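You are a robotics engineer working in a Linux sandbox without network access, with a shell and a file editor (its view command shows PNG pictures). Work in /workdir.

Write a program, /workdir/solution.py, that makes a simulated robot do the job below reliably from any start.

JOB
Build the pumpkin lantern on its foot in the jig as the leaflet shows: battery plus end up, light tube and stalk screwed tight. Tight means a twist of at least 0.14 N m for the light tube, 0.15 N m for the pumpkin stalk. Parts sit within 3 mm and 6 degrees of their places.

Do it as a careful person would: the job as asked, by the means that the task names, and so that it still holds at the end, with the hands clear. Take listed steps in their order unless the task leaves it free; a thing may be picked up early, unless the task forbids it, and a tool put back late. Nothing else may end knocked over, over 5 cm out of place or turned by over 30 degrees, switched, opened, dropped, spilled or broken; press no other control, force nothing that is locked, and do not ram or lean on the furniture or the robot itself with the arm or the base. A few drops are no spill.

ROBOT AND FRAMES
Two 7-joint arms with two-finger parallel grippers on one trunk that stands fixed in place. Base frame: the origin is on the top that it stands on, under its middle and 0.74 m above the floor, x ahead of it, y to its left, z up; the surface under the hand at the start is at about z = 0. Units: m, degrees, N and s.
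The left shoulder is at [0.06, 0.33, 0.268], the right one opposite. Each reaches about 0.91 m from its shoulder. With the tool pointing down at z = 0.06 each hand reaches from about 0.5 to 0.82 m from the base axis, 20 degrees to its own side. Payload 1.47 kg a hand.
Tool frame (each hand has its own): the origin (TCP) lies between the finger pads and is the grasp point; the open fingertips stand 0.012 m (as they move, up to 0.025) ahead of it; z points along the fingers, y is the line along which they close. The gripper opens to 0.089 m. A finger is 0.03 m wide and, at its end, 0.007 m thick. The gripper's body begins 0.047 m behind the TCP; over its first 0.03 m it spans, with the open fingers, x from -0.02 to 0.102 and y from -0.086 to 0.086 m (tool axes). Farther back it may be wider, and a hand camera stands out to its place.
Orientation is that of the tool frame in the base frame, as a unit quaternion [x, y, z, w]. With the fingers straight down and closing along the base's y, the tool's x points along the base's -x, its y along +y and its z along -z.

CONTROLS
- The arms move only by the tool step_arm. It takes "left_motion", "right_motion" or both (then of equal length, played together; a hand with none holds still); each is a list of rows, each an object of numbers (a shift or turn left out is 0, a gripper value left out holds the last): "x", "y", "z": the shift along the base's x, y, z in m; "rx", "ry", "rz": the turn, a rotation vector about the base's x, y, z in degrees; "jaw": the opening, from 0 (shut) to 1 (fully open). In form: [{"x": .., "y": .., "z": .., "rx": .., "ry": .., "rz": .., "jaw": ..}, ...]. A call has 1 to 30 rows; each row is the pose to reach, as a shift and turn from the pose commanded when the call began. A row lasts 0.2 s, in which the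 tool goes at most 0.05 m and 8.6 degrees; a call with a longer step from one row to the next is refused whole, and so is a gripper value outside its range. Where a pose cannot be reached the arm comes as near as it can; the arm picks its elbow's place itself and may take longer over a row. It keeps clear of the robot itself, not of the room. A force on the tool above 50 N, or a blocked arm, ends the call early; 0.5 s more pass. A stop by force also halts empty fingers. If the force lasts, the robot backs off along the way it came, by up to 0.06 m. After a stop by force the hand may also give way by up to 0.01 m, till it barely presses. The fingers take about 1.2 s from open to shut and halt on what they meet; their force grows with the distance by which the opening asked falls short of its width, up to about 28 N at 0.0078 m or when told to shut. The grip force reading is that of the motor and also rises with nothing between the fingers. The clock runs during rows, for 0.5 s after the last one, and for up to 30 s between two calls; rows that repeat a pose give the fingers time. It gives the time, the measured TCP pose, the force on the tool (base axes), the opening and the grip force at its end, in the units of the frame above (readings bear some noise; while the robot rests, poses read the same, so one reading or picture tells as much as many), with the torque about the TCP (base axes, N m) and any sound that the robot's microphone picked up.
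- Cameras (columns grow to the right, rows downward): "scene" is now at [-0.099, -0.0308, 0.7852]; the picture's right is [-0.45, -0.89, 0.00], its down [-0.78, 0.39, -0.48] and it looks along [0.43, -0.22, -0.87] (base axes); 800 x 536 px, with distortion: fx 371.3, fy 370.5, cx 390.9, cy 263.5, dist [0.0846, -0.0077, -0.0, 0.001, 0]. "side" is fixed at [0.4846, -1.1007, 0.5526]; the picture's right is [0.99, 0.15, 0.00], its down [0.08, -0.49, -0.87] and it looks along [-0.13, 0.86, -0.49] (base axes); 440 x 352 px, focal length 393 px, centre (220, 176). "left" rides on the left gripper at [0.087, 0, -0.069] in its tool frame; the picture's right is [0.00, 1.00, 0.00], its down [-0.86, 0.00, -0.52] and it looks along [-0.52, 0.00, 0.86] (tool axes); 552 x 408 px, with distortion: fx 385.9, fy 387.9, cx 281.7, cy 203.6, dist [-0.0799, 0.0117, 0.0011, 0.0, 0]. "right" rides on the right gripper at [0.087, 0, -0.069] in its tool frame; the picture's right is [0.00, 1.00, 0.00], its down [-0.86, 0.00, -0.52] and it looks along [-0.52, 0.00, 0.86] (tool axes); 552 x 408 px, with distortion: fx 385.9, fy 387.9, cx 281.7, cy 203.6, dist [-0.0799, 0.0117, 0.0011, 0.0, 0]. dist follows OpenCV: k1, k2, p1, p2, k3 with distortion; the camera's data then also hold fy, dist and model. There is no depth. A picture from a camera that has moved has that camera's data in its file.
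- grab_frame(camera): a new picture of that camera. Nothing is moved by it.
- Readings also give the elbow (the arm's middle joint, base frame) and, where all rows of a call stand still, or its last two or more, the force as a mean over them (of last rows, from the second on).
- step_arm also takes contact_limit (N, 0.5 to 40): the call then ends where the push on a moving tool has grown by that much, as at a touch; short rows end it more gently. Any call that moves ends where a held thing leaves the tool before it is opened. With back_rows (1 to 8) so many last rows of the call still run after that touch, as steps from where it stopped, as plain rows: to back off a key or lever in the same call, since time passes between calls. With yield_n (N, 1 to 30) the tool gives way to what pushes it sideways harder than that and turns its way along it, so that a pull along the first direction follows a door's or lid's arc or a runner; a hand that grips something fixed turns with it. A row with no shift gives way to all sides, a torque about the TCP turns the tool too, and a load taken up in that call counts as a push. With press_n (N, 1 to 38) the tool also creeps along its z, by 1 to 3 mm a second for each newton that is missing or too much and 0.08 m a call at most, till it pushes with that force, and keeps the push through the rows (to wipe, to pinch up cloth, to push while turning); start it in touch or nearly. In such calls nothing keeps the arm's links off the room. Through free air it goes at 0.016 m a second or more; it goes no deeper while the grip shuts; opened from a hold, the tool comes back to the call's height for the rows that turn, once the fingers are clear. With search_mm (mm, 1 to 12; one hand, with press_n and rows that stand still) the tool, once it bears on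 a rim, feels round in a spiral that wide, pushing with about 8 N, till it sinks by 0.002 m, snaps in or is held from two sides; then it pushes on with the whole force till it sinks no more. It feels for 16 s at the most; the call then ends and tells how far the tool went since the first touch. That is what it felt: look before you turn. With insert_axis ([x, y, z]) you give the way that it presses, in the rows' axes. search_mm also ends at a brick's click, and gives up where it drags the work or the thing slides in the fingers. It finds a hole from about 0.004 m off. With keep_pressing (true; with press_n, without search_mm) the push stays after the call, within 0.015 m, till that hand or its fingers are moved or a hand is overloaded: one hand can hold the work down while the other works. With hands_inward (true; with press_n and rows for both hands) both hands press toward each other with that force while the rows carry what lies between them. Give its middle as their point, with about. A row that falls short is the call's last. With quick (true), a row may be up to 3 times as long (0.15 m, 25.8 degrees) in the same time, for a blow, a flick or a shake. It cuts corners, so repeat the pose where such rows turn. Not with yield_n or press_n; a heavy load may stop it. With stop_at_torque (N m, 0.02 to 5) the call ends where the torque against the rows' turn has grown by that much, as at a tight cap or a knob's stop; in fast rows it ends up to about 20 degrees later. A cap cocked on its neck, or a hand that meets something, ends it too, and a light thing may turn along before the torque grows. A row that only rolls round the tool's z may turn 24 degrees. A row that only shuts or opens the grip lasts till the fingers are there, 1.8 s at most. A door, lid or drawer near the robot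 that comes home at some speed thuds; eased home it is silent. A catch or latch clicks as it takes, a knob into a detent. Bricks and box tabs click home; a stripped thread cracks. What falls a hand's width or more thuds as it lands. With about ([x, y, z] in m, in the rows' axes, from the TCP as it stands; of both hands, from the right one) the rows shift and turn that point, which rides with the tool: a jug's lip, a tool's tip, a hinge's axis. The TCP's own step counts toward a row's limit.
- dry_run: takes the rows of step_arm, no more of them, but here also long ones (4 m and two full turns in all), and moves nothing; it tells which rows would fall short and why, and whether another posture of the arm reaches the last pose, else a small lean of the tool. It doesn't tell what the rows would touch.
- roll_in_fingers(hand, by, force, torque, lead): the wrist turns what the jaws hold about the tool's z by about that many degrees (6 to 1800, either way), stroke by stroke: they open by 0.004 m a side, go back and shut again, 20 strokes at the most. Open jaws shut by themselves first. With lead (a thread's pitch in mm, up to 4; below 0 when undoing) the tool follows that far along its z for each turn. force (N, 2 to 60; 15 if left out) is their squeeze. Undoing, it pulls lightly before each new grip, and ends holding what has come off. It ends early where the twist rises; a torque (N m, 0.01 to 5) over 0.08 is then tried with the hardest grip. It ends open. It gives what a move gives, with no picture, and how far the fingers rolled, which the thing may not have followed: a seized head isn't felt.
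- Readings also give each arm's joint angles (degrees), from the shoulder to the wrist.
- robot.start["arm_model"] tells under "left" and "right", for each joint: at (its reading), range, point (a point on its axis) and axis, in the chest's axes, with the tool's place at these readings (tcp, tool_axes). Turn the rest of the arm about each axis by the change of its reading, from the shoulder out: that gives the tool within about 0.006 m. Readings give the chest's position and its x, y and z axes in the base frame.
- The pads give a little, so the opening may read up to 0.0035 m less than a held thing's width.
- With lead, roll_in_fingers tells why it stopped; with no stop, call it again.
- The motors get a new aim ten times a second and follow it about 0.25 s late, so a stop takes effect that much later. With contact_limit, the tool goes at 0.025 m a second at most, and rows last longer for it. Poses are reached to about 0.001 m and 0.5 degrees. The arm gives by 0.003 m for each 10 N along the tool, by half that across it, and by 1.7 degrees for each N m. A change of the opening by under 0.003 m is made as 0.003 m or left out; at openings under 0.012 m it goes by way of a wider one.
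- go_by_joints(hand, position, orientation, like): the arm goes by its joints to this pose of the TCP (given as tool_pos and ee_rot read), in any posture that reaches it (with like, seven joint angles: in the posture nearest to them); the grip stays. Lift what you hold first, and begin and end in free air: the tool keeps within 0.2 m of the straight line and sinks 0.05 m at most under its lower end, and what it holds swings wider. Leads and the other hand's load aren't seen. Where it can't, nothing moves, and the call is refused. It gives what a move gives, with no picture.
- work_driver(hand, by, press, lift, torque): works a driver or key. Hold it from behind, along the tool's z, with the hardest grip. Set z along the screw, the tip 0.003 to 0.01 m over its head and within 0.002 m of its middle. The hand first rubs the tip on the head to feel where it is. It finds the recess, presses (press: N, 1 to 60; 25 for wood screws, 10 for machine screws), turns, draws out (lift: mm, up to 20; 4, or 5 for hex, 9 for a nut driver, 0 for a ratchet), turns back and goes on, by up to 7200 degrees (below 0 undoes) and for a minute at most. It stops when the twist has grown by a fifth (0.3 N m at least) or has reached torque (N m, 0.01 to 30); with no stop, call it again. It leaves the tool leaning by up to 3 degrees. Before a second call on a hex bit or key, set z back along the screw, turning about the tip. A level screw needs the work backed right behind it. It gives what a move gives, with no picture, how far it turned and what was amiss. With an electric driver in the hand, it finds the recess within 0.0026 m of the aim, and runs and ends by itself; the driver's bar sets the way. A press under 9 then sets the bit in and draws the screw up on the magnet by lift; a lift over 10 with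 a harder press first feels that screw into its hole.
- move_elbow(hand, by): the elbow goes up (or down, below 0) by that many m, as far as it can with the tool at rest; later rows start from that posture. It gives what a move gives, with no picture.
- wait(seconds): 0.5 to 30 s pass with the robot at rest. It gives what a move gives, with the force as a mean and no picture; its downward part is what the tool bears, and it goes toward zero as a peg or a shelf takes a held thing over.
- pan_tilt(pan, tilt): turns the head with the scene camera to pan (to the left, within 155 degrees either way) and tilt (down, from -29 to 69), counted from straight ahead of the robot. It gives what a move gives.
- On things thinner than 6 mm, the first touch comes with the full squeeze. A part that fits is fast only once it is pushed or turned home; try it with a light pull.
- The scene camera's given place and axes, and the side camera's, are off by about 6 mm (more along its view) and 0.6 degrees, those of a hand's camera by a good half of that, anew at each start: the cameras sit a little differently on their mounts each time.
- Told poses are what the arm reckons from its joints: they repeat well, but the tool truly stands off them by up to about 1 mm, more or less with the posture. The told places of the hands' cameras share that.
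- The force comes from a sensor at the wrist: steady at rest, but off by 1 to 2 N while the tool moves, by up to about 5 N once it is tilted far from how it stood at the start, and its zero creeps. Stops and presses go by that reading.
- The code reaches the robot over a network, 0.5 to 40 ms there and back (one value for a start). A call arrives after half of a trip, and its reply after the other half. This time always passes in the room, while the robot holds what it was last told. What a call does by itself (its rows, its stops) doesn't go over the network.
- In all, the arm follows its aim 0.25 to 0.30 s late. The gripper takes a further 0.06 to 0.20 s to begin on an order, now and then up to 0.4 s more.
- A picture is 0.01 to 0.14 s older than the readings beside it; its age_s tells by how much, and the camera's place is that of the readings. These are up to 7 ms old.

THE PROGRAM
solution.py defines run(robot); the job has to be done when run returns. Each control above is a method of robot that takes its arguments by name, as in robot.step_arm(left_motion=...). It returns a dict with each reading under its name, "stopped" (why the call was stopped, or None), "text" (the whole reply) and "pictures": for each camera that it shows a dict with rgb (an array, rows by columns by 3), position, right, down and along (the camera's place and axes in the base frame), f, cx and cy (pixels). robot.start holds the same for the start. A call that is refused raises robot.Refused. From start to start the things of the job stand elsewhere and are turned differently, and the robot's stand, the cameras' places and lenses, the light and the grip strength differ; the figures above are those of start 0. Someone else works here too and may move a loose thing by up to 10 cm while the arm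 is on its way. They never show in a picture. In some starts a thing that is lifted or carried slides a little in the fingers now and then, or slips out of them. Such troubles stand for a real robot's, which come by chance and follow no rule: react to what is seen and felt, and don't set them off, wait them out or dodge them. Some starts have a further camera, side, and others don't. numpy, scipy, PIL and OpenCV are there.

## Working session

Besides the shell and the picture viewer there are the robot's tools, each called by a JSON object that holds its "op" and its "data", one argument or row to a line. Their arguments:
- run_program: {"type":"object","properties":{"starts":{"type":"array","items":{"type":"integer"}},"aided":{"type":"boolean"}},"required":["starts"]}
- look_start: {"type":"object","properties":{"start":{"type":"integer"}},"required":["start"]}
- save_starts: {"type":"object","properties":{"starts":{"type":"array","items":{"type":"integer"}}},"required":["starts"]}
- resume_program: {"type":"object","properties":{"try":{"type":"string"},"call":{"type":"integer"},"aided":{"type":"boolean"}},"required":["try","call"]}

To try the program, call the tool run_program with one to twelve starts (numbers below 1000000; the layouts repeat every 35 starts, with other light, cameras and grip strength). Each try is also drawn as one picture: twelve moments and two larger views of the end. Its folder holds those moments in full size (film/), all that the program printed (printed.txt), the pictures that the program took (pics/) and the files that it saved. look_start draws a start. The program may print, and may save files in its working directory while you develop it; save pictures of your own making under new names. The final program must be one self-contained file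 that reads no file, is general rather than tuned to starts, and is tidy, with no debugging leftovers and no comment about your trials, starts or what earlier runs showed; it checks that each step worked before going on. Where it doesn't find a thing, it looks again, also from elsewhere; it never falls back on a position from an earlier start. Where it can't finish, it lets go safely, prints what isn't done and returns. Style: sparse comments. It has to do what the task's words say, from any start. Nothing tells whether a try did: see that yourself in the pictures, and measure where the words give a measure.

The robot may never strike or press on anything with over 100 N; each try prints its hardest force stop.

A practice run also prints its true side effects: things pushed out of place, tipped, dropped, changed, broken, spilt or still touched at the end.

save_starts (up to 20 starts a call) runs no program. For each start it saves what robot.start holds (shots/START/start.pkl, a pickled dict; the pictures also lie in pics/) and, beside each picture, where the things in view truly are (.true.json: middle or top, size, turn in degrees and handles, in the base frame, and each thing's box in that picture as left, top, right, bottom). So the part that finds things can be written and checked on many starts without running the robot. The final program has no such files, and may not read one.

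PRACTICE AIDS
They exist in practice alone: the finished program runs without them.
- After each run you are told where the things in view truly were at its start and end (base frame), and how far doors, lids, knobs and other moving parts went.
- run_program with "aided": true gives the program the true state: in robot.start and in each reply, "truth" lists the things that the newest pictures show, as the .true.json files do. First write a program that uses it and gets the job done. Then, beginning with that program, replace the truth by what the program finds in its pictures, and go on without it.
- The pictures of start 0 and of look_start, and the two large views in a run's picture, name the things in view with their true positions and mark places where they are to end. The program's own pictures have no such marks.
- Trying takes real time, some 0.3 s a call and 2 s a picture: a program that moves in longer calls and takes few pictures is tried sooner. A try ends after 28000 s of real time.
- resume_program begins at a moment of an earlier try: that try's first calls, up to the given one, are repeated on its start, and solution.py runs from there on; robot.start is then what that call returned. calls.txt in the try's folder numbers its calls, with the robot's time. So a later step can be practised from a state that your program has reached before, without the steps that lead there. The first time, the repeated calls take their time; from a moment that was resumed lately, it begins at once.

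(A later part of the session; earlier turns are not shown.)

{"op": "run_program", "data": {
  "starts": [3032,3033,3034,3035,3036,3037,3038,3039]
}}

```text
start 3032: the program ran to its end; ended at 1082 s after 589 calls; force stops 0; side effects: none; picture: runs/072_start3032/film.png
truly, at the start (base frame, m): battery middle [0.142, 0.096, 0.025], turned -60.0 degrees; pumpkin lobe middle [0.37, 0.236, 0.019], turned 110.0 degrees; pumpkin lobe middle [0.312, 0.366, 0.019], turned 10.0 degrees; pumpkin lobe middle [0.425, -0.139, 0.019], turned 91.0 degrees; pumpkin lobe middle [0.182, -0.167, 0.019], turned 107.0 degrees; pumpkin lobe middle [0.187, -0.338, 0.019], turned -70.0 degrees; pumpkin lobe middle [0.32, -0.141, 0.019], turned -172.0 degrees; pumpkin crown middle [0.503, 0.272, 0.012], turned -28.0 degrees; pumpkin leaf middle [0.436, -0.284, 0.004], turned -176.0 degrees; light tube middle [0.295, -0.38, 0.016], turned -178.0 degrees; pumpkin stalk middle [0.402, -0.371, 0.016], turned -163.0 degrees; lantern leaflet middle [0.584, -0.028, 0.133], turned -89.0 degrees; lantern foot middle [0.28, -0.05, 0.016], turned -90.0 degrees
truly, at the end (base frame, m): battery middle [0.281, -0.05, 0.029], turned -81.0 degrees; pumpkin lobe middle [0.278, -0.096, 0.06], turned -92.0 degrees; pumpkin lobe middle [0.241, -0.026, 0.06], turned 148.0 degrees; pumpkin lobe middle [0.321, -0.028, 0.06], turned 28.0 degrees; pumpkin lobe middle [0.319, -0.075, 0.06], turned -32.0 degrees; pumpkin lobe middle [0.239, -0.072, 0.06], turned -152.0 degrees; pumpkin lobe middle [0.282, -0.004, 0.06], turned 88.0 degrees; pumpkin crown middle [0.28, -0.05, 0.119], turned -135.0 degrees; pumpkin leaf middle [0.28, -0.07, 0.135], turned -92.0 degrees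; light tube middle [0.28, -0.05, 0.085], turned 124.0 degrees; pumpkin stalk middle [0.28, -0.05, 0.155], turned -173.0 degrees; lantern foot middle [0.28, -0.05, 0.016], turned -92.0 degrees; lantern leaflet middle [0.584, -0.028, 0.133], turned -89.0 degrees
add: the lobe does not go into its place
add: the lobe does not go into its place
The lantern is built.

start 3033: the program ran to its end; ended at 1040 s after 525 calls; force stops 0; side effects: none; picture: runs/072_start3033/film.png
truly, at the start (base frame, m): battery middle [0.588, 0.453, 0.025], turned -152.0 degrees; pumpkin lobe middle [0.53, 0.374, 0.019], turned -45.0 degrees; pumpkin lobe middle [0.401, 0.319, 0.019], turned -100.0 degrees; pumpkin lobe middle [0.661, 0.246, 0.019], turned 153.0 degrees; pumpkin lobe middle [0.502, 0.196, 0.019], turned 114.0 degrees; pumpkin lobe middle [0.196, 0.003, 0.019], turned 136.0 degrees; pumpkin lobe middle [0.225, 0.257, 0.019], turned -107.0 degrees; pumpkin crown middle [0.788, 0.392, 0.012], turned 101.0 degrees; pumpkin leaf middle [0.455, 0.081, 0.004], turned 36.0 degrees; light tube middle [0.3, 0.355, 0.016], turned 90.0 degrees; pumpkin stalk middle [0.265, -0.068, 0.016], turned -21.0 degrees; lantern leaflet middle [0.599, -0.04, 0.133], turned -135.0 degrees; lantern foot middle [0.375, 0.191, 0.016], turned -135.0 degrees
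truly, at the end (base frame, m): battery middle [0.375, 0.191, 0.029], turned -179.0 degrees; pumpkin lobe middle [0.364, 0.236, 0.06], turned 103.0 degrees; pumpkin lobe middle [0.419, 0.178, 0.06], turned -17.0 degrees; pumpkin lobe middle [0.331, 0.204, 0.06], turned 164.0 degrees; pumpkin lobe middle [0.385, 0.146, 0.06], turned -77.0 degrees; pumpkin lobe middle [0.409, 0.223, 0.06], turned 43.0 degrees; pumpkin lobe middle [0.341, 0.159, 0.06], turned -137.0 degrees; pumpkin crown middle [0.375, 0.191, 0.119], turned 130.0 degrees; pumpkin leaf middle [0.36, 0.177, 0.135], turned -137.0 degrees; light tube middle [0.375, 0.191, 0.085], turned -78.0 degrees; pumpkin stalk middle [0.375, 0.191, 0.155], turned -8.0 degrees; lantern leaflet middle [0.599, -0.04, 0.133], turned -135.0 degrees
The lantern is built.

start 3034: the program ran to its end; ended at 1019 s after 542 calls; force stops 0; side effects: none; picture: runs/072_start3034/film.png
truly, at the start (base frame, m): battery middle [0.116, 0.004, 0.025], turned -164.0 degrees; pumpkin lobe middle [0.327, -0.077, 0.019], turned -93.0 degrees; pumpkin lobe middle [0.236, 0.1, 0.019], turned -21.0 degrees; pumpkin lobe middle [0.139, -0.165, 0.019], turned -159.0 degrees; pumpkin lobe middle [0.286, -0.476, 0.019], turned -3.0 degrees; pumpkin lobe middle [0.721, -0.217, 0.019], turned -59.0 degrees; pumpkin lobe middle [0.466, -0.019, 0.02], turned 93.0 degrees; pumpkin crown middle [-0.009, -0.135, 0.012], turned -33.0 degrees; pumpkin leaf middle [0.655, -0.333, 0.004], turned 13.0 degrees; light tube middle [0.6, -0.414, 0.016], turned 20.0 degrees; pumpkin stalk middle [0.409, -0.29, 0.016], turned -79.0 degrees; lantern leaflet middle [0.575, 0.045, 0.133], turned -45.0 degrees; lantern foot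 middle [0.375, -0.191, 0.016], turned -45.0 degrees
truly, at the end (base frame, m): battery middle [0.375, -0.191, 0.029], turned 114.0 degrees; pumpkin lobe middle [0.42, -0.18, 0.06], turned 13.0 degrees; pumpkin lobe middle [0.406, -0.224, 0.06], turned -47.0 degrees; pumpkin lobe middle [0.343, -0.157, 0.06], turned 133.0 degrees; pumpkin lobe middle [0.33, -0.201, 0.06], turned -167.0 degrees; pumpkin lobe middle [0.362, -0.235, 0.06], turned -107.0 degrees; pumpkin lobe middle [0.388, -0.146, 0.06], turned 73.0 degrees; pumpkin crown middle [0.375, -0.19, 0.119], turned 60.0 degrees; pumpkin leaf middle [0.389, -0.205, 0.135], turned -46.0 degrees; light tube middle [0.375, -0.191, 0.085], turned -110.0 degrees; pumpkin stalk middle [0.375, -0.191, 0.155], turned -118.0 degrees; lantern leaflet middle [0.575, 0.045, 0.133], turned -45.0 degrees
add: the light tube is not where it was
The lantern is built.

start 3035: the program ran to its end; ended at 990 s after 501 calls; force stops 0; side effects: none; picture: runs/072_start3035/film.png
truly, at the start (base frame, m): battery middle [0.491, 0.247, 0.025], turned -113.0 degrees; pumpkin lobe middle [0.26, 0.271, 0.019], turned 21.0 degrees; pumpkin lobe middle [0.461, 0.448, 0.019], turned 116.0 degrees; pumpkin lobe middle [0.67, 0.237, 0.019], turned 47.0 degrees; pumpkin lobe middle [0.528, 0.155, 0.019], turned 80.0 degrees; pumpkin lobe middle [0.179, -0.149, 0.018], turned 60.0 degrees; pumpkin lobe middle [0.33, 0.106, 0.019], turned 63.0 degrees; pumpkin crown middle [0.697, 0.394, 0.012], turned 58.0 degrees; pumpkin leaf middle [0.25, -0.234, 0.004], turned -74.0 degrees; light tube middle [0.2, -0.028, 0.016], turned -127.0 degrees; pumpkin stalk middle [0.086, -0.088, 0.016], turned -48.0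 degrees; lantern leaflet middle [0.571, -0.065, 0.133], turned -134.0 degrees; lantern foot middle [0.375, 0.191, 0.016], turned -135.0 degrees
truly, at the end (base frame, m): battery middle [0.375, 0.19, 0.029], turned -124.0 degrees; pumpkin lobe middle [0.341, 0.16, 0.06], turned -137.0 degrees; pumpkin lobe middle [0.331, 0.204, 0.06], turned 163.0 degrees; pumpkin lobe middle [0.365, 0.236, 0.06], turned 103.0 degrees; pumpkin lobe middle [0.419, 0.178, 0.06], turned -17.0 degrees; pumpkin lobe middle [0.409, 0.223, 0.06], turned 43.0 degrees; pumpkin lobe middle [0.385, 0.146, 0.06], turned -77.0 degrees; pumpkin crown middle [0.375, 0.191, 0.119], turned -32.0 degrees; pumpkin leaf middle [0.361, 0.176, 0.135], turned -136.0 degrees; light tube middle [0.375, 0.191, 0.085], turned 61.0 degrees; pumpkin stalk middle [0.375, 0.191, 0.155], turned 6.0 degrees; lantern leaflet middle [0.571, -0.065, 0.133], turned -134.0 degrees
The lantern is built.

start 3036: the program ran to its end; ended at 934 s after 517 calls; force stops 0; side effects: none; picture: runs/072_start3036/film.png
truly, at the start (base frame, m): battery middle [0.471, 0.585, 0.025], turned -33.0 degrees; pumpkin lobe middle [0.138, 0.14, 0.019], turned -3.0 degrees; pumpkin lobe middle [0.441, 0.204, 0.019], turned 180.0 degrees; pumpkin lobe middle [0.319, 0.319, 0.019], turned 93.0 degrees; pumpkin lobe middle [0.466, -0.168, 0.019], turned -94.0 degrees; pumpkin lobe middle [0.213, -0.107, 0.019], turned 145.0 degrees; pumpkin lobe middle [0.488, 0.054, 0.019], turned 34.0 degrees; pumpkin crown middle [0.479, 0.491, 0.012], turned 110.0 degrees; pumpkin leaf middle [0.146, 0.019, 0.004], turned 118.0 degrees; light tube middle [0.495, -0.05, 0.016], turned -116.0 degrees; pumpkin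 stalk middle [0.37, -0.083, 0.016], turned 162.0 degrees; lantern leaflet middle [0.619, 0.2, 0.133], turned -90.0 degrees; lantern foot middle [0.33, 0.2, 0.016], turned -90.0 degrees
truly, at the end (base frame, m): battery middle [0.33, 0.2, 0.029], turned -124.0 degrees; pumpkin lobe middle [0.29, 0.178, 0.06], turned -152.0 degrees; pumpkin lobe middle [0.329, 0.154, 0.06], turned -92.0 degrees; pumpkin lobe middle [0.369, 0.176, 0.06], turned -32.0 degrees; pumpkin lobe middle [0.291, 0.225, 0.06], turned 148.0 degrees; pumpkin lobe middle [0.332, 0.247, 0.06], turned 88.0 degrees; pumpkin lobe middle [0.371, 0.222, 0.06], turned 28.0 degrees; pumpkin crown middle [0.33, 0.201, 0.119], turned 94.0 degrees; pumpkin leaf middle [0.33, 0.18, 0.135], turned -91.0 degrees; light tube middle [0.33, 0.2, 0.085], turned 117.0 degrees; pumpkin stalk middle [0.33, 0.2, 0.155], turned 104.0 degrees; lantern foot middle [0.33, 0.2, 0.016], turned -92.0 degrees; lantern leaflet middle [0.619, 0.2, 0.133], turned -90.0 degrees
The lantern is built.

start 3037: the program ran to its end; ended at 1028 s after 531 calls; force stops 0; side effects: none; picture: runs/072_start3037/film.png
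truly, at the start (base frame, m): battery middle [0.341, 0.402, 0.025], turned 97.0 degrees; pumpkin lobe middle [0.656, 0.338, 0.019], turned -173.0 degrees; pumpkin lobe middle [0.701, 0.401, 0.019], turned -129.0 degrees; pumpkin lobe middle [0.273, 0.356, 0.019], turned 145.0 degrees; pumpkin lobe middle [0.072, 0.142, 0.019], turned 48.0 degrees; pumpkin lobe middle [0.164, 0.192, 0.019], turned -72.0 degrees; pumpkin lobe middle [0.433, 0.062, 0.019], turned -55.0 degrees; pumpkin crown middle [0.608, 0.539, 0.012], turned -19.0 degrees; pumpkin leaf middle [0.21, -0.075, 0.004], turned 178.0 degrees; light tube middle [0.207, 0.285, 0.016], turned -159.0 degrees; pumpkin stalk middle [0.321, 0.064, 0.016], turned -47.0 degrees; lantern leaflet middle [0.679, 0.048, 0.133], turned -133.0 degrees; lantern foot middle [0.375, 0.191, 0.016], turned -135.0 degrees
truly, at the end (base frame, m): battery middle [0.375, 0.191, 0.029], turned 69.0 degrees; pumpkin lobe middle [0.341, 0.159, 0.06], turned -137.0 degrees; pumpkin lobe middle [0.419, 0.177, 0.06], turned -17.0 degrees; pumpkin lobe middle [0.385, 0.146, 0.06], turned -77.0 degrees; pumpkin lobe middle [0.331, 0.204, 0.06], turned 164.0 degrees; pumpkin lobe middle [0.364, 0.236, 0.06], turned 104.0 degrees; pumpkin lobe middle [0.409, 0.223, 0.06], turned 43.0 degrees; pumpkin crown middle [0.375, 0.191, 0.119], turned -125.0 degrees; pumpkin leaf middle [0.361, 0.177, 0.135], turned -136.0 degrees; light tube middle [0.375, 0.191, 0.085], turned 73.0 degrees; pumpkin stalk middle [0.375, 0.191, 0.155], turned -56.0 degrees
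add: the crown is not where it was
The lantern is built.

start 3038: the program ran to its end; ended at 982 s after 507 calls; force stops 0; side effects: none; picture: runs/072_start3038/film.png
truly, at the start (base frame, m): battery middle [0.47, 0.211, 0.025], turned 3.0 degrees; pumpkin lobe middle [0.325, 0.441, 0.019], turned -112.0 degrees; pumpkin lobe middle [0.616, 0.399, 0.019], turned -65.0 degrees; pumpkin lobe middle [0.476, 0.595, 0.019], turned -48.0 degrees; pumpkin lobe middle [0.35, 0.076, 0.019], turned -101.0 degrees; pumpkin lobe middle [0.148, 0.071, 0.019], turned -86.0 degrees; pumpkin lobe middle [0.303, 0.125, 0.019], turned 73.0 degrees; pumpkin crown middle [0.744, 0.326, 0.012], turned 18.0 degrees; pumpkin leaf middle [0.326, 0.297, 0.004], turned 146.0 degrees; light tube middle [0.214, -0.02, 0.016], turned 31.0 degrees; pumpkin stalk middle [0.109, -0.041, 0.016], turned -124.0 degrees; lantern leaflet middle [0.618, -0.017, 0.133], turned -137.0 degrees; lantern foot middle [0.375, 0.191, 0.016], turned -135.0 degrees
truly, at the end (base frame, m): battery middle [0.375, 0.191, 0.029], turned -7.0 degrees; pumpkin lobe middle [0.385, 0.146, 0.06], turned -77.0 degrees; pumpkin lobe middle [0.419, 0.177, 0.06], turned -17.0 degrees; pumpkin lobe middle [0.341, 0.159, 0.06], turned -136.0 degrees; pumpkin lobe middle [0.364, 0.236, 0.06], turned 103.0 degrees; pumpkin lobe middle [0.331, 0.204, 0.06], turned 163.0 degrees; pumpkin lobe middle [0.409, 0.222, 0.06], turned 43.0 degrees; pumpkin crown middle [0.375, 0.191, 0.119], turned 56.0 degrees; pumpkin leaf middle [0.361, 0.176, 0.135], turned -136.0 degrees; light tube middle [0.375, 0.191, 0.085], turned 147.0 degrees; pumpkin stalk middle [0.375, 0.191, 0.155], turned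 -137.0 degrees
The lantern is built.

start 3039: the program ran to its end; ended at 976 s after 499 calls; force stops 0; side effects: none; picture: runs/072_start3039/film.png
truly, at the start (base frame, m): battery middle [0.371, 0.363, 0.025], turned 173.0 degrees; pumpkin lobe middle [0.499, 0.404, 0.019], turned -41.0 degrees; pumpkin lobe middle [0.197, 0.25, 0.019], turned 31.0 degrees; pumpkin lobe middle [0.66, 0.33, 0.019], turned 168.0 degrees; pumpkin lobe middle [0.526, 0.21, 0.019], turned -27.0 degrees; pumpkin lobe middle [0.416, 0.298, 0.019], turned 96.0 degrees; pumpkin lobe middle [0.284, 0.152, 0.019], turned -124.0 degrees; pumpkin crown middle [0.755, 0.451, 0.012], turned -87.0 degrees; pumpkin leaf middle [0.144, -0.038, 0.004], turned -131.0 degrees; light tube middle [0.353, 0.029, 0.016], turned -121.0 degrees; pumpkin stalk middle [0.407, -0.175, 0.016], turned -9.0 degrees; lantern leaflet middle [0.632, 0.007, 0.133], turned -126.0 degrees; lantern foot middle [0.375, 0.191, 0.016], turned -135.0 degrees
truly, at the end (base frame, m): battery middle [0.374, 0.191, 0.029], turned 165.0 degrees; pumpkin lobe middle [0.364, 0.236, 0.06], turned 103.0 degrees; pumpkin lobe middle [0.408, 0.222, 0.06], turned 43.0 degrees; pumpkin lobe middle [0.33, 0.204, 0.06], turned 163.0 degrees; pumpkin lobe middle [0.419, 0.178, 0.06], turned -17.0 degrees; pumpkin lobe middle [0.385, 0.147, 0.06], turned -76.0 degrees; pumpkin lobe middle [0.341, 0.16, 0.06], turned -136.0 degrees; pumpkin crown middle [0.374, 0.192, 0.119], turned -155.0 degrees; pumpkin leaf middle [0.36, 0.176, 0.135], turned -137.0 degrees; light tube middle [0.375, 0.191, 0.085], turned 134.0 degrees; pumpkin stalk middle [0.375, 0.191, 0.155], turned -61.0 degrees
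The lantern is built.
```

{"op": "run_program", "data": {
  "starts": [3040,3041,3042,3043,3044,3045,3046,3047]
}}

```text
start 3040: the program ran to its end; ended at 1177 s after 630 calls; force stops 0; side effects: none; picture: runs/073_start3040/film.png
truly, at the start (base frame, m): battery middle [0.502, 0.093, 0.025], turned -118.0 degrees; pumpkin lobe middle [0.448, -0.068, 0.019], turned 154.0 degrees; pumpkin lobe middle [0.452, 0.176, 0.019], turned 10.0 degrees; pumpkin lobe middle [0.256, -0.172, 0.019], turned -66.0 degrees; pumpkin lobe middle [0.199, -0.374, 0.019], turned 125.0 degrees; pumpkin lobe middle [0.494, -0.273, 0.019], turned -111.0 degrees; pumpkin lobe middle [0.424, -0.188, 0.019], turned 0.0 degrees; pumpkin crown middle [0.62, 0.155, 0.012], turned 176.0 degrees; pumpkin leaf middle [0.445, -0.375, 0.004], turned -39.0 degrees; light tube middle [0.171, -0.162, 0.016], turned 148.0 degrees; pumpkin stalk middle [0.358, -0.346, 0.016], turned -101.0 degrees; lantern leaflet middle [0.623, -0.167, 0.133], turned -91.0 degrees; lantern foot middle [0.33, -0.1, 0.016], turned -90.0 degrees
truly, at the end (base frame, m): battery middle [0.33, -0.1, 0.029], turned -170.0 degrees; pumpkin lobe middle [0.289, -0.122, 0.06], turned -152.0 degrees; pumpkin lobe middle [0.329, -0.147, 0.06], turned -92.0 degrees; pumpkin lobe middle [0.291, -0.076, 0.06], turned 148.0 degrees; pumpkin lobe middle [0.331, -0.054, 0.06], turned 88.0 degrees; pumpkin lobe middle [0.37, -0.125, 0.06], turned -32.0 degrees; pumpkin lobe middle [0.371, -0.078, 0.06], turned 28.0 degrees; pumpkin crown middle [0.33, -0.101, 0.119], turned 116.0 degrees; pumpkin leaf middle [0.33, -0.121, 0.135], turned -92.0 degrees; light tube middle [0.33, -0.1, 0.085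], turned 31.0 degrees; pumpkin stalk middle [0.33, -0.1, 0.155], turned -97.0 degrees
add: the lobe does not go into its place
add: the lobe has slid in the left hand
add: the lobe slipped out of the right hand
add: the lobe slipped out of the right hand
The lantern is built.

start 3041: the program ran to its end; ended at 1178 s after 667 calls; force stops 0; side effects: none; picture: runs/073_start3041/film.png
truly, at the start (base frame, m): battery middle [0.221, 0.162, 0.025], turned 172.0 degrees; pumpkin lobe middle [0.211, -0.098, 0.019], turned -145.0 degrees; pumpkin lobe middle [0.488, -0.155, 0.019], turned -104.0 degrees; pumpkin lobe middle [0.174, -0.005, 0.019], turned 169.0 degrees; pumpkin lobe middle [0.298, -0.192, 0.019], turned 134.0 degrees; pumpkin lobe middle [0.467, -0.077, 0.019], turned -160.0 degrees; pumpkin lobe middle [0.244, -0.4, 0.019], turned 133.0 degrees; pumpkin crown middle [0.456, 0.285, 0.012], turned 44.0 degrees; pumpkin leaf middle [0.367, -0.388, 0.004], turned 114.0 degrees; light tube middle [0.152, -0.153, 0.016], turned -177.0 degrees; pumpkin stalk middle [0.538, -0.38, 0.016], turned 63.0 degrees; lantern foot middle [0.33, -0.1, 0.016], turned -90.0 degrees; lantern leaflet middle [0.636, -0.115, 0.133], turned -91.0 degrees
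truly, at the end (base frame, m): battery middle [0.33, -0.099, 0.029], turned 171.0 degrees; pumpkin lobe middle [0.331, -0.054, 0.06], turned 88.0 degrees; pumpkin lobe middle [0.291, -0.075, 0.06], turned 148.0 degrees; pumpkin lobe middle [0.328, -0.146, 0.06], turned -92.0 degrees; pumpkin lobe middle [0.369, -0.124, 0.06], turned -32.0 degrees; pumpkin lobe middle [0.371, -0.078, 0.06], turned 28.0 degrees; pumpkin lobe middle [0.289, -0.121, 0.06], turned -152.0 degrees; pumpkin crown middle [0.33, -0.099, 0.119], turned -56.0 degrees; pumpkin leaf middle [0.331, -0.12, 0.135], turned -91.0 degrees; light tube middle [0.33, -0.1, 0.085], turned 80.0 degrees; pumpkin stalk middle [0.33, -0.1, 0.155], turned 160.0 degrees
add: the lobe slipped out of the right hand
add: the lobe does not go into its place
add: the lobe slipped out of the left hand
add: the lobe does not go into its place
add: the stalk is not where it was
add: the stalk is not seen in the right hand
The lantern is built.

start 3042: the program ran to its end; ended at 1019 s after 557 calls; force stops 0; side effects: none; picture: runs/073_start3042/film.png
truly, at the start (base frame, m): battery middle [0.05, -0.09, 0.025], turned 94.0 degrees; pumpkin lobe middle [0.237, -0.163, 0.019], turned -46.0 degrees; pumpkin lobe middle [0.142, 0.153, 0.019], turned -39.0 degrees; pumpkin lobe middle [0.547, -0.202, 0.019], turned -130.0 degrees; pumpkin lobe middle [0.178, -0.275, 0.019], turned -51.0 degrees; pumpkin lobe middle [0.399, -0.414, 0.019], turned 178.0 degrees; pumpkin lobe middle [0.615, -0.218, 0.019], turned -31.0 degrees; pumpkin crown middle [0.352, 0.194, 0.012], turned -88.0 degrees; pumpkin leaf middle [0.543, -0.401, 0.004], turned 60.0 degrees; light tube middle [0.452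, -0.514, 0.016], turned -32.0 degrees; pumpkin stalk middle [0.382, -0.304, 0.016], turned -76.0 degrees; lantern leaflet middle [0.605, 0.003, 0.133], turned -47.0 degrees; lantern foot middle [0.375, -0.191, 0.016], turned -45.0 degrees
truly, at the end (base frame, m): battery middle [0.375, -0.191, 0.029], turned 87.0 degrees; pumpkin lobe middle [0.362, -0.235, 0.06], turned -106.0 degrees; pumpkin lobe middle [0.406, -0.224, 0.06], turned -46.0 degrees; pumpkin lobe middle [0.42, -0.18, 0.06], turned 14.0 degrees; pumpkin lobe middle [0.388, -0.147, 0.06], turned 74.0 degrees; pumpkin lobe middle [0.343, -0.157, 0.06], turned 133.0 degrees; pumpkin lobe middle [0.33, -0.201, 0.06], turned -166.0 degrees; pumpkin crown middle [0.375, -0.191, 0.119], turned -178.0 degrees; pumpkin leaf middle [0.389, -0.205, 0.135], turned -46.0 degrees; light tube middle [0.375, -0.191, 0.085], turned 43.0 degrees; pumpkin stalk middle [0.375, -0.191, 0.155], turned -105.0 degrees; lantern leaflet middle [0.605, 0.003, 0.133], turned -47.0 degrees
The lantern is built.

start 3043: the program ran to its end; ended at 1098 s after 625 calls; force stops 0; side effects: none; picture: runs/073_start3043/film.png
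truly, at the start (base frame, m): battery middle [0.409, 0.14, 0.025], turned -12.0 degrees; pumpkin lobe middle [0.415, 0.464, 0.019], turned -60.0 degrees; pumpkin lobe middle [0.432, 0.573, 0.019], turned -88.0 degrees; pumpkin lobe middle [0.187, 0.135, 0.019], turned 14.0 degrees; pumpkin lobe middle [0.272, 0.079, 0.019], turned -92.0 degrees; pumpkin lobe middle [0.377, 0.261, 0.019], turned -12.0 degrees; pumpkin lobe middle [0.282, 0.348, 0.019], turned 136.0 degrees; pumpkin crown middle [0.622, 0.44, 0.012], turned 132.0 degrees; pumpkin leaf middle [0.196, -0.11, 0.004], turned 114.0 degrees; light tube middle [0.05, -0.143, 0.016], turned 102.0 degrees; pumpkin stalk middle [0.125, 0.003, 0.016], turned 50.0 degrees; lantern leaflet middle [0.57, 0.035, 0.133], turned -138.0 degrees; lantern foot middle [0.304, 0.191, 0.016], turned -135.0 degrees
truly, at the end (base frame, m): battery middle [0.304, 0.191, 0.029], turned -35.0 degrees; pumpkin lobe middle [0.26, 0.205, 0.06], turned 163.0 degrees; pumpkin lobe middle [0.294, 0.236, 0.06], turned 103.0 degrees; pumpkin lobe middle [0.27, 0.16, 0.06], turned -137.0 degrees; pumpkin lobe middle [0.348, 0.178, 0.06], turned -17.0 degrees; pumpkin lobe middle [0.338, 0.223, 0.06], turned 43.0 degrees; pumpkin lobe middle [0.314, 0.146, 0.06], turned -77.0 degrees; pumpkin crown middle [0.304, 0.192, 0.119], turned 30.0 degrees; pumpkin leaf middle [0.29, 0.176, 0.135], turned -136.0 degrees; light tube middle [0.304, 0.191, 0.085], turned -48.0 degrees; pumpkin stalk middle [0.304, 0.191, 0.155], turned 28.0 degrees; lantern foot middle [0.304, 0.191, 0.016], turned -137.0 degrees; lantern leaflet middle [0.57, 0.035, 0.133], turned -138.0 degrees
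add: the battery slipped out of the left hand
add: the lobe does not go into its place
add: the lobe does not go into its place
The lantern is built.

start 3044: the program ran to its end; ended at 1004 s after 519 calls; force stops 0; side effects: none; picture: runs/073_start3044/film.png
truly, at the start (base frame, m): battery middle [0.054, 0.073, 0.025], turned 58.0 degrees; pumpkin lobe middle [-0.033, 0.141, 0.019], turned 81.0 degrees; pumpkin lobe middle [0.35, -0.005, 0.019], turned -3.0 degrees; pumpkin lobe middle [0.253, -0.003, 0.019], turned 133.0 degrees; pumpkin lobe middle [0.247, -0.344, 0.019], turned 90.0 degrees; pumpkin lobe middle [0.44, -0.352, 0.019], turned -77.0 degrees; pumpkin lobe middle [0.401, -0.186, 0.019], turned 151.0 degrees; pumpkin crown middle [0.031, -0.175, 0.012], turned -90.0 degrees; pumpkin leaf middle [0.718, -0.151, 0.004], turned 23.0 degrees; light tube middle [0.578, -0.437, 0.016], turned -138.0 degrees; pumpkin stalk middle [0.519, -0.272, 0.016], turned 93.0 degrees; lantern leaflet middle [0.517, 0.086, 0.133], turned -45.0 degrees; lantern foot middle [0.304, -0.12, 0.016], turned -45.0 degrees
truly, at the end (base frame, m): battery middle [0.305, -0.121, 0.029], turned 36.0 degrees; pumpkin lobe middle [0.259, -0.131, 0.06], turned -167.0 degrees; pumpkin lobe middle [0.317, -0.076, 0.06], turned 74.0 degrees; pumpkin lobe middle [0.336, -0.154, 0.06], turned -47.0 degrees; pumpkin lobe middle [0.349, -0.11, 0.06], turned 13.0 degrees; pumpkin lobe middle [0.273, -0.087, 0.06], turned 133.0 degrees; pumpkin lobe middle [0.291, -0.165, 0.06], turned -107.0 degrees; pumpkin crown middle [0.304, -0.121, 0.119], turned -32.0 degrees; pumpkin leaf middle [0.319, -0.135, 0.135], turned -45.0 degrees; light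 tube middle [0.304, -0.12, 0.085], turned 103.0 degrees; pumpkin stalk middle [0.304, -0.12, 0.155], turned 90.0 degrees; lantern leaflet middle [0.517, 0.086, 0.133], turned -45.0 degrees
The lantern is built.

start 3045: the program ran to its end; ended at 1010 s after 540 calls; force stops 0; side effects: none; picture: runs/073_start3045/film.png
truly, at the start (base frame, m): battery middle [0.228, 0.014, 0.025], turned -60.0 degrees; pumpkin lobe middle [0.181, -0.192, 0.019], turned -117.0 degrees; pumpkin lobe middle [0.262, -0.363, 0.019], turned 27.0 degrees; pumpkin lobe middle [0.389, -0.054, 0.019], turned 11.0 degrees; pumpkin lobe middle [0.422, -0.305, 0.019], turned 82.0 degrees; pumpkin lobe middle [0.486, -0.251, 0.019], turned 116.0 degrees; pumpkin lobe middle [0.548, -0.093, 0.019], turned 54.0 degrees; pumpkin crown middle [0.166, 0.066, 0.012], turned 125.0 degrees; pumpkin leaf middle [0.605, -0.524, 0.004], turned -19.0 degrees; light tube middle [0.578, -0.358, 0.016], turned -61.0 degrees; pumpkin stalk middle [0.782, -0.235, 0.016], turned -160.0 degrees; lantern leaflet middle [0.628, 0.026, 0.133], turned -49.0 degrees; lantern foot middle [0.375, -0.191, 0.016], turned -45.0 degrees
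truly, at the end (base frame, m): battery middle [0.374, -0.191, 0.029], turned -84.0 degrees; pumpkin lobe middle [0.42, -0.181, 0.061], turned 12.0 degrees; pumpkin lobe middle [0.406, -0.225, 0.061], turned -48.0 degrees; pumpkin lobe middle [0.343, -0.157, 0.06], turned 133.0 degrees; pumpkin lobe middle [0.33, -0.201, 0.06], turned -167.0 degrees; pumpkin lobe middle [0.388, -0.147, 0.06], turned 73.0 degrees; pumpkin lobe middle [0.361, -0.235, 0.06], turned -108.0 degrees; pumpkin crown middle [0.374, -0.19, 0.119], turned 137.0 degrees; pumpkin leaf middle [0.389, -0.205, 0.135], turned -47.0 degrees; light tube middle [0.375, -0.191, 0.085], turned 73.0 degrees; pumpkin stalk middle [0.374, -0.191, 0.155], turned -139.0 degrees; lantern leaflet middle [0.628, 0.026, 0.133], turned -49.0 degrees
add: the lobe has slid in the left hand
The lantern is built.

start 3046: the program ran to its end; ended at 1035 s after 510 calls; force stops 0; side effects: none; picture: runs/073_start3046/film.png
truly, at the start (base frame, m): battery middle [0.41, 0.295, 0.025], turned 83.0 degrees; pumpkin lobe middle [0.22, 0.332, 0.019], turned 64.0 degrees; pumpkin lobe middle [0.508, 0.486, 0.019], turned 125.0 degrees; pumpkin lobe middle [0.767, 0.247, 0.019], turned -150.0 degrees; pumpkin lobe middle [0.257, 0.223, 0.019], turned 59.0 degrees; pumpkin lobe middle [0.295, -0.004, 0.037], turned 22.0 degrees; pumpkin lobe middle [0.424, 0.078, 0.019], turned -101.0 degrees; pumpkin crown middle [0.619, 0.386, 0.012], turned -176.0 degrees; pumpkin leaf middle [0.264, 0.102, 0.004], turned 137.0 degrees; light tube middle [0.358, 0.029, 0.016], turned -142.0 degrees; pumpkin stalk middle [0.182, -0.15, 0.016], turned -5.0 degrees; lantern leaflet middle [0.602, -0.052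, 0.133], turned -134.0 degrees; lantern foot middle [0.375, 0.191, 0.016], turned -135.0 degrees
truly, at the end (base frame, m): battery middle [0.375, 0.19, 0.029], turned 61.0 degrees; pumpkin lobe middle [0.331, 0.204, 0.06], turned 163.0 degrees; pumpkin lobe middle [0.385, 0.146, 0.06], turned -77.0 degrees; pumpkin lobe middle [0.341, 0.159, 0.06], turned -137.0 degrees; pumpkin lobe middle [0.364, 0.236, 0.06], turned 103.0 degrees; pumpkin lobe middle [0.408, 0.222, 0.06], turned 44.0 degrees; pumpkin lobe middle [0.419, 0.177, 0.06], turned -17.0 degrees; pumpkin crown middle [0.374, 0.19, 0.119], turned 170.0 degrees; pumpkin leaf middle [0.36, 0.176, 0.135], turned -136.0 degrees; light tube middle [0.375, 0.191, 0.085], turned -125.0 degrees; pumpkin stalk middle [0.375, 0.191, 0.155], turned 28.0 degrees; lantern leaflet middle [0.602, -0.052, 0.133], turned -134.0 degrees
The lantern is built.

start 3047: the program ran to its end; ended at 1006 s after 508 calls; force stops 0; side effects: none; picture: runs/073_start3047/film.png
truly, at the start (base frame, m): battery middle [0.083, -0.005, 0.025], turned -147.0 degrees; pumpkin lobe middle [0.189, 0.031, 0.019], turned 28.0 degrees; pumpkin lobe middle [0.404, 0.162, 0.019], turned 20.0 degrees; pumpkin lobe middle [0.173, -0.104, 0.019], turned 30.0 degrees; pumpkin lobe middle [0.285, -0.406, 0.019], turned -105.0 degrees; pumpkin lobe middle [0.327, -0.199, 0.019], turned -63.0 degrees; pumpkin lobe middle [0.24, -0.206, 0.019], turned -175.0 degrees; pumpkin crown middle [0.298, 0.274, 0.012], turned -93.0 degrees; pumpkin leaf middle [0.386, -0.368, 0.004], turned -136.0 degrees; light tube middle [0.178, -0.391, 0.016], turned 0.0 degrees; pumpkin stalk middle [0.416, -0.224, 0.016],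 turned 43.0 degrees; lantern leaflet middle [0.609, -0.138, 0.133], turned -92.0 degrees; lantern foot middle [0.33, -0.1, 0.016], turned -90.0 degrees
truly, at the end (base frame, m): battery middle [0.33, -0.1, 0.029], turned -140.0 degrees; pumpkin lobe middle [0.289, -0.122, 0.06], turned -152.0 degrees; pumpkin lobe middle [0.329, -0.146, 0.06], turned -92.0 degrees; pumpkin lobe middle [0.331, -0.054, 0.06], turned 88.0 degrees; pumpkin lobe middle [0.291, -0.076, 0.06], turned 148.0 degrees; pumpkin lobe middle [0.37, -0.078, 0.06], turned 28.0 degrees; pumpkin lobe middle [0.369, -0.125, 0.06], turned -32.0 degrees; pumpkin crown middle [0.33, -0.1, 0.119], turned -151.0 degrees; pumpkin leaf middle [0.33, -0.12, 0.135], turned -91.0 degrees; light tube middle [0.33, -0.1, 0.085], turned -60.0 degrees; pumpkin stalk middle [0.33, -0.1, 0.155], turned 0.0 degrees
The lantern is built.
```

```bash
cd /workdir/runs; python3 - <<'E'
import glob,json,os,numpy as np
for d in sorted(glob.glob('06[2-5]_*')+glob.glob('07[23]_*')):
    if 'does not go' not in open(d+'/printed.txt').read(): continue
    calls=[l.split() for l in open(d+'/calls.txt') if l[0].isdigit()]
    s=''.join({'step_arm':'s','wait':'w','grab_frame':'g','go_by_joints':'j','roll_in_fingers':'r'}.get(c[3],'?') for c in calls)
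    import re
    print(d,[(m.start()+1,calls[m.start()][1],m.group().count('w')) for m in re.finditer(r'(s+w){1,}(?=s)',s) if 1] and [(calls[m.start()][1],m.group().count('w')) for m in re.finditer(r'(s{1,3}w(?!g))+',s) if m.group().count('s')>=2])
E
head -c 600 072_start3032/pics/*_left.json | head -3
```

```text
063_start3008 [('90.9', 1), ('196.4', 1), ('374.1', 1), ('439.7', 1), ('492.3', 1), ('546.3', 2), ('626.5', 9), ('666.0', 1), ('726.5', 9), ('774.3', 9), ('855.1', 1), ('898.4', 1), ('931.6', 1), ('972.8', 1)]
063_start3010 [('96.9', 1), ('167.6', 1), ('359.8', 1), ('417.3', 1), ('473.0', 1), ('530.9', 9), ('580.4', 1), ('656.6', 1), ('719.3', 1), ('753.4', 2), ('795.5', 1), ('859.5', 1)]
063_start3012 [('102.7', 1), ('195.8', 1), ('397.7', 9), ('444.4', 1), ('507.5', 1), ('560.6', 1), ('614.2', 1), ('667.8', 1), ('724.2', 4), ('770.9', 1), ('805.6', 1), ('857.0', 1)]
072_start3032 [('114.3', 1), ('175.8', 1), ('365.6', 1), ('420.9', 1), ('476.9', 9), ('523.0', 1), ('585.0', 1), ('644.1', 1), ('699.3', 9), ('746.9', 1), ('794.8', 1), ('829.6', 1), ('862.4', 1)]
073_start3040 [('107.8', 2), ('223.6', 1), ('416.5', 9), ('489.5', 1), ('546.5', 1), ('604.1', 1), ('682.3', 1), ('755.8', 1), ('817.2', 1), ('862.0', 1), ('899.1', 2), ('963.9', 1)]
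073_start3041 [('107.1', 1), ('174.8', 1), ('375.9', 9), ('422.6', 1), ('484.2', 1), ('587.8', 9), ('628.8', 1), ('682.8', 1), ('739.9', 1), ('798.9', 2), ('841.6', 1), ('878.5', 1), ('970.6', 1)]
073_start3043 [('136.6', 1), ('208.5', 1), ('375.8', 1), ('428.7', 2), ('480.5', 9), ('526.3', 1), ('580.4', 1), ('639.9', 9), ('686.1', 2), ('744.2', 1), ('784.0', 1), ('815.9', 2), ('860.5', 1)]
==> 072_start3032/pics/000_left.json <==
{"position": [0.3029, 0.0438, 0.369], "right": [0.001, 1.0, -0.0003], "down": [0.8555, -0.0008, 0.5178], "along": [0.5178, -0.0007, -0.8555], "f": 385.9, "cx": 281.7, "cy": 203.6, "fy": 387.9, "dist": [-0.0799, 0.0117, 0.0011, 0.0, 0], "model": "radial", "age_s": 0.043}
==> 072_start3032/pics/003_left.json <==
```

```bash
cd /workdir/runs; for f in $(grep -l "lobe does not go" 04[6-9]*/log.txt 05*/log.txt); do echo "== $f"; grep -v "forces\|rest " $f | grep -B12 -A4 "lobe does not go" | grep -v "===\|grip " | cut -c1-150 | head -18; done | head -130
```

```text
== 048_start69/log.txt
[438] held lobe right ['l', 'r'] q0.88 s0.90 [-1.49  0.37  1.67] [-0.09 -1.83  0.49] | err [ 0.89  0.4  -1.02] tilt 36/144
[459] held lobe left ['l'] q0.90 s0.80 [0.63 0.07 1.72] [-0.34  2.59  0.06] | err [ 0.19 -0.11 -1.31] tilt 3/177
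[466] down left [ 0.85 -0.02 13.41] F [-0.6  0.1  1. ] M [0.05 0.02 0.  ] 0.0121 True []
[468] down left [ 0.7   0.52 12.99] F [-0.2 -0.5  1.1] M [-0.02  0.01  0.  ] 0.0121 True []
[470] down left [ 0.54 -0.41 13.1 ] F [-0.4 -0.1  1.1] M [0.04 0.03 0.  ] 0.0121 True []
[472] down left [-0.67  0.5  12.88] F [-0.5 -0.9  1. ] M [-0.05  0.04  0.01] 0.0121 True []
[474] down left [ 0.47 -1.57 12.6 ] F [-0.5 -0.9  0.9] M [-0.1   0.06  0.  ] 0.0121 True []
[477] down left [ 0.45  2.17 12.59] F [-0.7 -1.   0.9] M [-0.09  0.03  0.01] 0.0121 True []
[479] down left [-1.51 -0.64 12.72] F [ 0.2 -1.1  0.7] M [-0.11 -0.02 -0.01] 0.0121 True []
[481] down left [ 1.59 -0.89 12.71] F [-0.2  0.   0.9] M [0.05 0.04 0.  ] 0.0121 True []
[483] down left [-1.83  2.5  12.67] F [-0.2 -0.9  1. ] M [-0.1  -0.09  0.  ] 0.0121 True []
[483] TROUBLE add the lobe does not go into its place | insert:2201 < add:2415
[488] held lobe left ['l'] q0.91 s0.82 [-0.1  -0.14  0.37] [0.9  4.37 0.18] | err [ 0.05  0.41 -0.77] tilt 5/175
[496] held lobe left ['l', 'r'] q0.84 s0.88 [-1.06 -0.02  0.39] [0.86 4.97 0.22] | err [ 0.18  0.1  -0.78] tilt 5/175
[505] down left [ 1.47  1.02 -0.1 ] F [-0.5 -0.7  0.6] M [-0.05  0.01  0.01] 0.0121 True []
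== 049_start48/log.txt
[463] held lobe left ['r', 'l'] q0.69 s0.90 [ 0.16  0.29 -1.59] [-0.13 -0.47  0.01] | err [ 0.68  0.44 -1.15] tilt 128/52
[476] held lobe right ['r'] q0.83 s0.76 [0.16 0.12 0.76] [-0.41 -0.02 -0.54] | err [ 0.48 -0.47 -1.27] tilt 180/0
[484] down right [ -0.39  -0.86 -13.38] F [-0.6  0.5  0.9] M [-0.04 -0.1   0.02] 0.0119 True []
[485] down right [ -0.77  -0.35 -13.38] F [-0.6  0.4  1.4] M [-0.03 -0.03  0.01] 0.0119 True []
[487] down right [  1.25  -0.17 -12.98] F [-0.3  0.3  0.9] M [-0.05 -0.04  0.02] 0.0119 True []
[489] down right [ -0.69  -0.85 -13.17] F [-0.3  0.4 -0.3] M [-0.03 -0.02  0.02] 0.0119 True []
[491] down right [ -0.     1.73 -13.07] F [-0.5  0.9  1. ] M [-0.16 -0.05  0.01] 0.0119 True []
[493] down right [  0.46  -2.34 -12.69] F [-0.7  0.9  0.5] M [-0.05 -0.09  0.02] 0.0119 True []
[495] down right [ -1.31   1.5  -12.84] F [-0.4  0.8  1.1] M [-0.04 -0.08  0.01] 0.0119 True []
[497] down right [  2.08   1.19 -13.1 ] F [-0.8  0.4  0.7] M [-0.02 -0.02  0.01] 0.0119 True []
[499] down right [ -1.36  -2.83 -12.54] F [-0.6  0.5  0.2] M [-0.02 -0.05  0.02] 0.0119 True []
[499] TROUBLE add the lobe does not go into its place | insert:2206 < add:2420
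[504] held lobe right ['r'] q0.72 s0.76 [ 0.23 -0.29  0.34] [ 2.04 -1.23 -0.07] | err [ 0.59  0.2  -1.61] tilt 178/3
[516] held lobe right ['r', 'l'] q0.61 s0.81 [ 0.65 -0.16  0.01] [ 1.84 -1.35  0.06] | err [ 0.8   0.   -0.67] tilt 178/3
[525] down right [-1.36  0.24  0.9 ] F [-0.3  0.8  0.4] M [0.04 0.   0.02] 0.0119 True []
== 050_start62/log.txt
[506] held lobe right ['l', 'r'] q0.96 s0.92 [-0.94  0.67  1.52] [ 0.17 -0.97 -0.04] | err [ 0.69  0.91 -1.53] tilt 140/40
[521] held lobe left ['l'] q0.88 s0.81 [ 0.86 -0.89  0.52] [-0.07  0.08  0.03] | err [ 0.21  1.5  -1.82] tilt 180/0
[528] down left [ -0.76   0.24 -12.84] F [-0.4 -0.4  0.9] M [ 0.02 -0.1   0.  ] 0.0121 True []
[530] down left [ -0.85   0.22 -12.47] F [-0.9 -0.3 -0.1] M [ 0.05 -0.13  0.  ] 0.0121 True []
[532] down left [  0.93  -0.48 -12.59] F [-0.7 -0.5  1. ] M [ 0.09 -0.04 -0.01] 0.0121 True []
[534] down left [ -1.66   1.16 -12.36] F [-0.6  0.   0.5] M [ 0.05 -0.14 -0.01] 0.0121 True []
[536] down left [  2.41  -0.84 -12.18] F [-0.4 -0.1  0.9] M [ 0.11 -0.08  0.  ] 0.0121 True []
[539] down left [ -2.83  -0.76 -11.67] F [-0.3 -0.4  0.8] M [ 0.07 -0.11  0.  ] 0.0121 True []
[541] down left [  1.47   1.92 -10.76] F [-0.4 -0.5  0.1] M [ 0.08 -0.07  0.  ] 0.0121 True []
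[544] down left [ 0.57 -1.47 -4.24] F [-0.7  0.1  0.1] M [ 0.  -0.1  0. ] 0.0121 True []
[545] down left [ 0.16 -1.45 -3.84] F [-0.6 -0.4  0.2] M [ 0.09 -0.12  0.  ] 0.0121 True []
[545] TROUBLE add the lobe does not go into its place | insert:2212 < add:2426
[550] held lobe left ['l'] q0.75 s0.67 [ 1.12 -0.38  0.47] [  0.26 -14.25   0.07] | err [-0.94  1.18 -4.1 ] tilt 166/14
[556] held lobe left ['l', 'r'] q0.74 s0.73 [ 2.08 -0.05 -2.65] [  0.33 -13.86   0.39] | err [ 0.24  0.5  -1.11] tilt 166/14
[556] TROUBLE add the lobe has slid in the left hand | bring:2179 < add:2425
== 057_start1015/log.txt
[620] refused left [  16.  -25.   -1.  155.   55.   52. -111.] [  47.   52.   43.   28.  -34.  106. -161.]
[627] held lobe left ['l'] q0.84 s0.71 [-2.02  0.31  2.38] [ 0.33 -2.43  0.28] | err [ 0.69 -0.56 -1.81] tilt 178/178
[635] down left [  2.11   0.53 -12.26] F [ 0.4 -0.4  0.1] M [-0.06  0.02  0.  ] 0.012 True []
[636] down left [  1.22   0.52 -12.28] F [ 0.5 -0.2 -0.2] M [-0.06  0.01  0.  ] 0.012 True []
[638] down left [ -0.59   0.32 -11.75] F [ 0.2  0.  -0.4] M [0.02 0.09 0.  ] 0.012 True []
[641] down left [  0.17  -1.42 -11.69] F [ 0.3  0.2 -0.2] M [-0.03  0.07  0.  ] 0.012 True []
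[643] down left [ -0.94   1.36 -11.63] F [ 0.9 -0.3 -0.3] M [-0.1   0.04  0.  ] 0.012 True []
[645] down left [  2.32  -0.13 -11.48] F [ 0.2 -0.1 -0.5] M [0.02 0.09 0.  ] 0.012 True []
[648] down left [ -2.31  -1.2  -11.42] F [ 0.7 -0.3 -0.3] M [-0.1   0.03  0.  ] 0.012 True []
[650] down left [  0.71   2.05 -11.21] F [ 0.3  0.1 -0.3] M [-0.02  0.08  0.  ] 0.012 True []
[653] down left [  2.02  -2.76 -11.  ] F [ 0.6  0.  -0.5] M [-0.08 -0.02 -0.01] 0.012 True []
[653] TROUBLE add the lobe does not go into its place | insert:2220 < add:2434
[657] held lobe left ['l'] q0.87 s0.73 [-0.66  0.24 -0.22] [-0.34  5.98  0.1 ] | err [ 1.16 -0.36 -1.68] tilt 174/174
[666] held lobe left ['l', 'r'] q0.87 s0.83 [-0.3   0.17 -0.48] [-0.32  5.86  0.04] | err [ 0.94 -0.24 -1.3 ] tilt 174/174
[675] down left [1.38 0.89 1.09] F [ 1.3  0.4 -0.6] M [ 0.01 -0.06 -0.01] 0.012 True []
```

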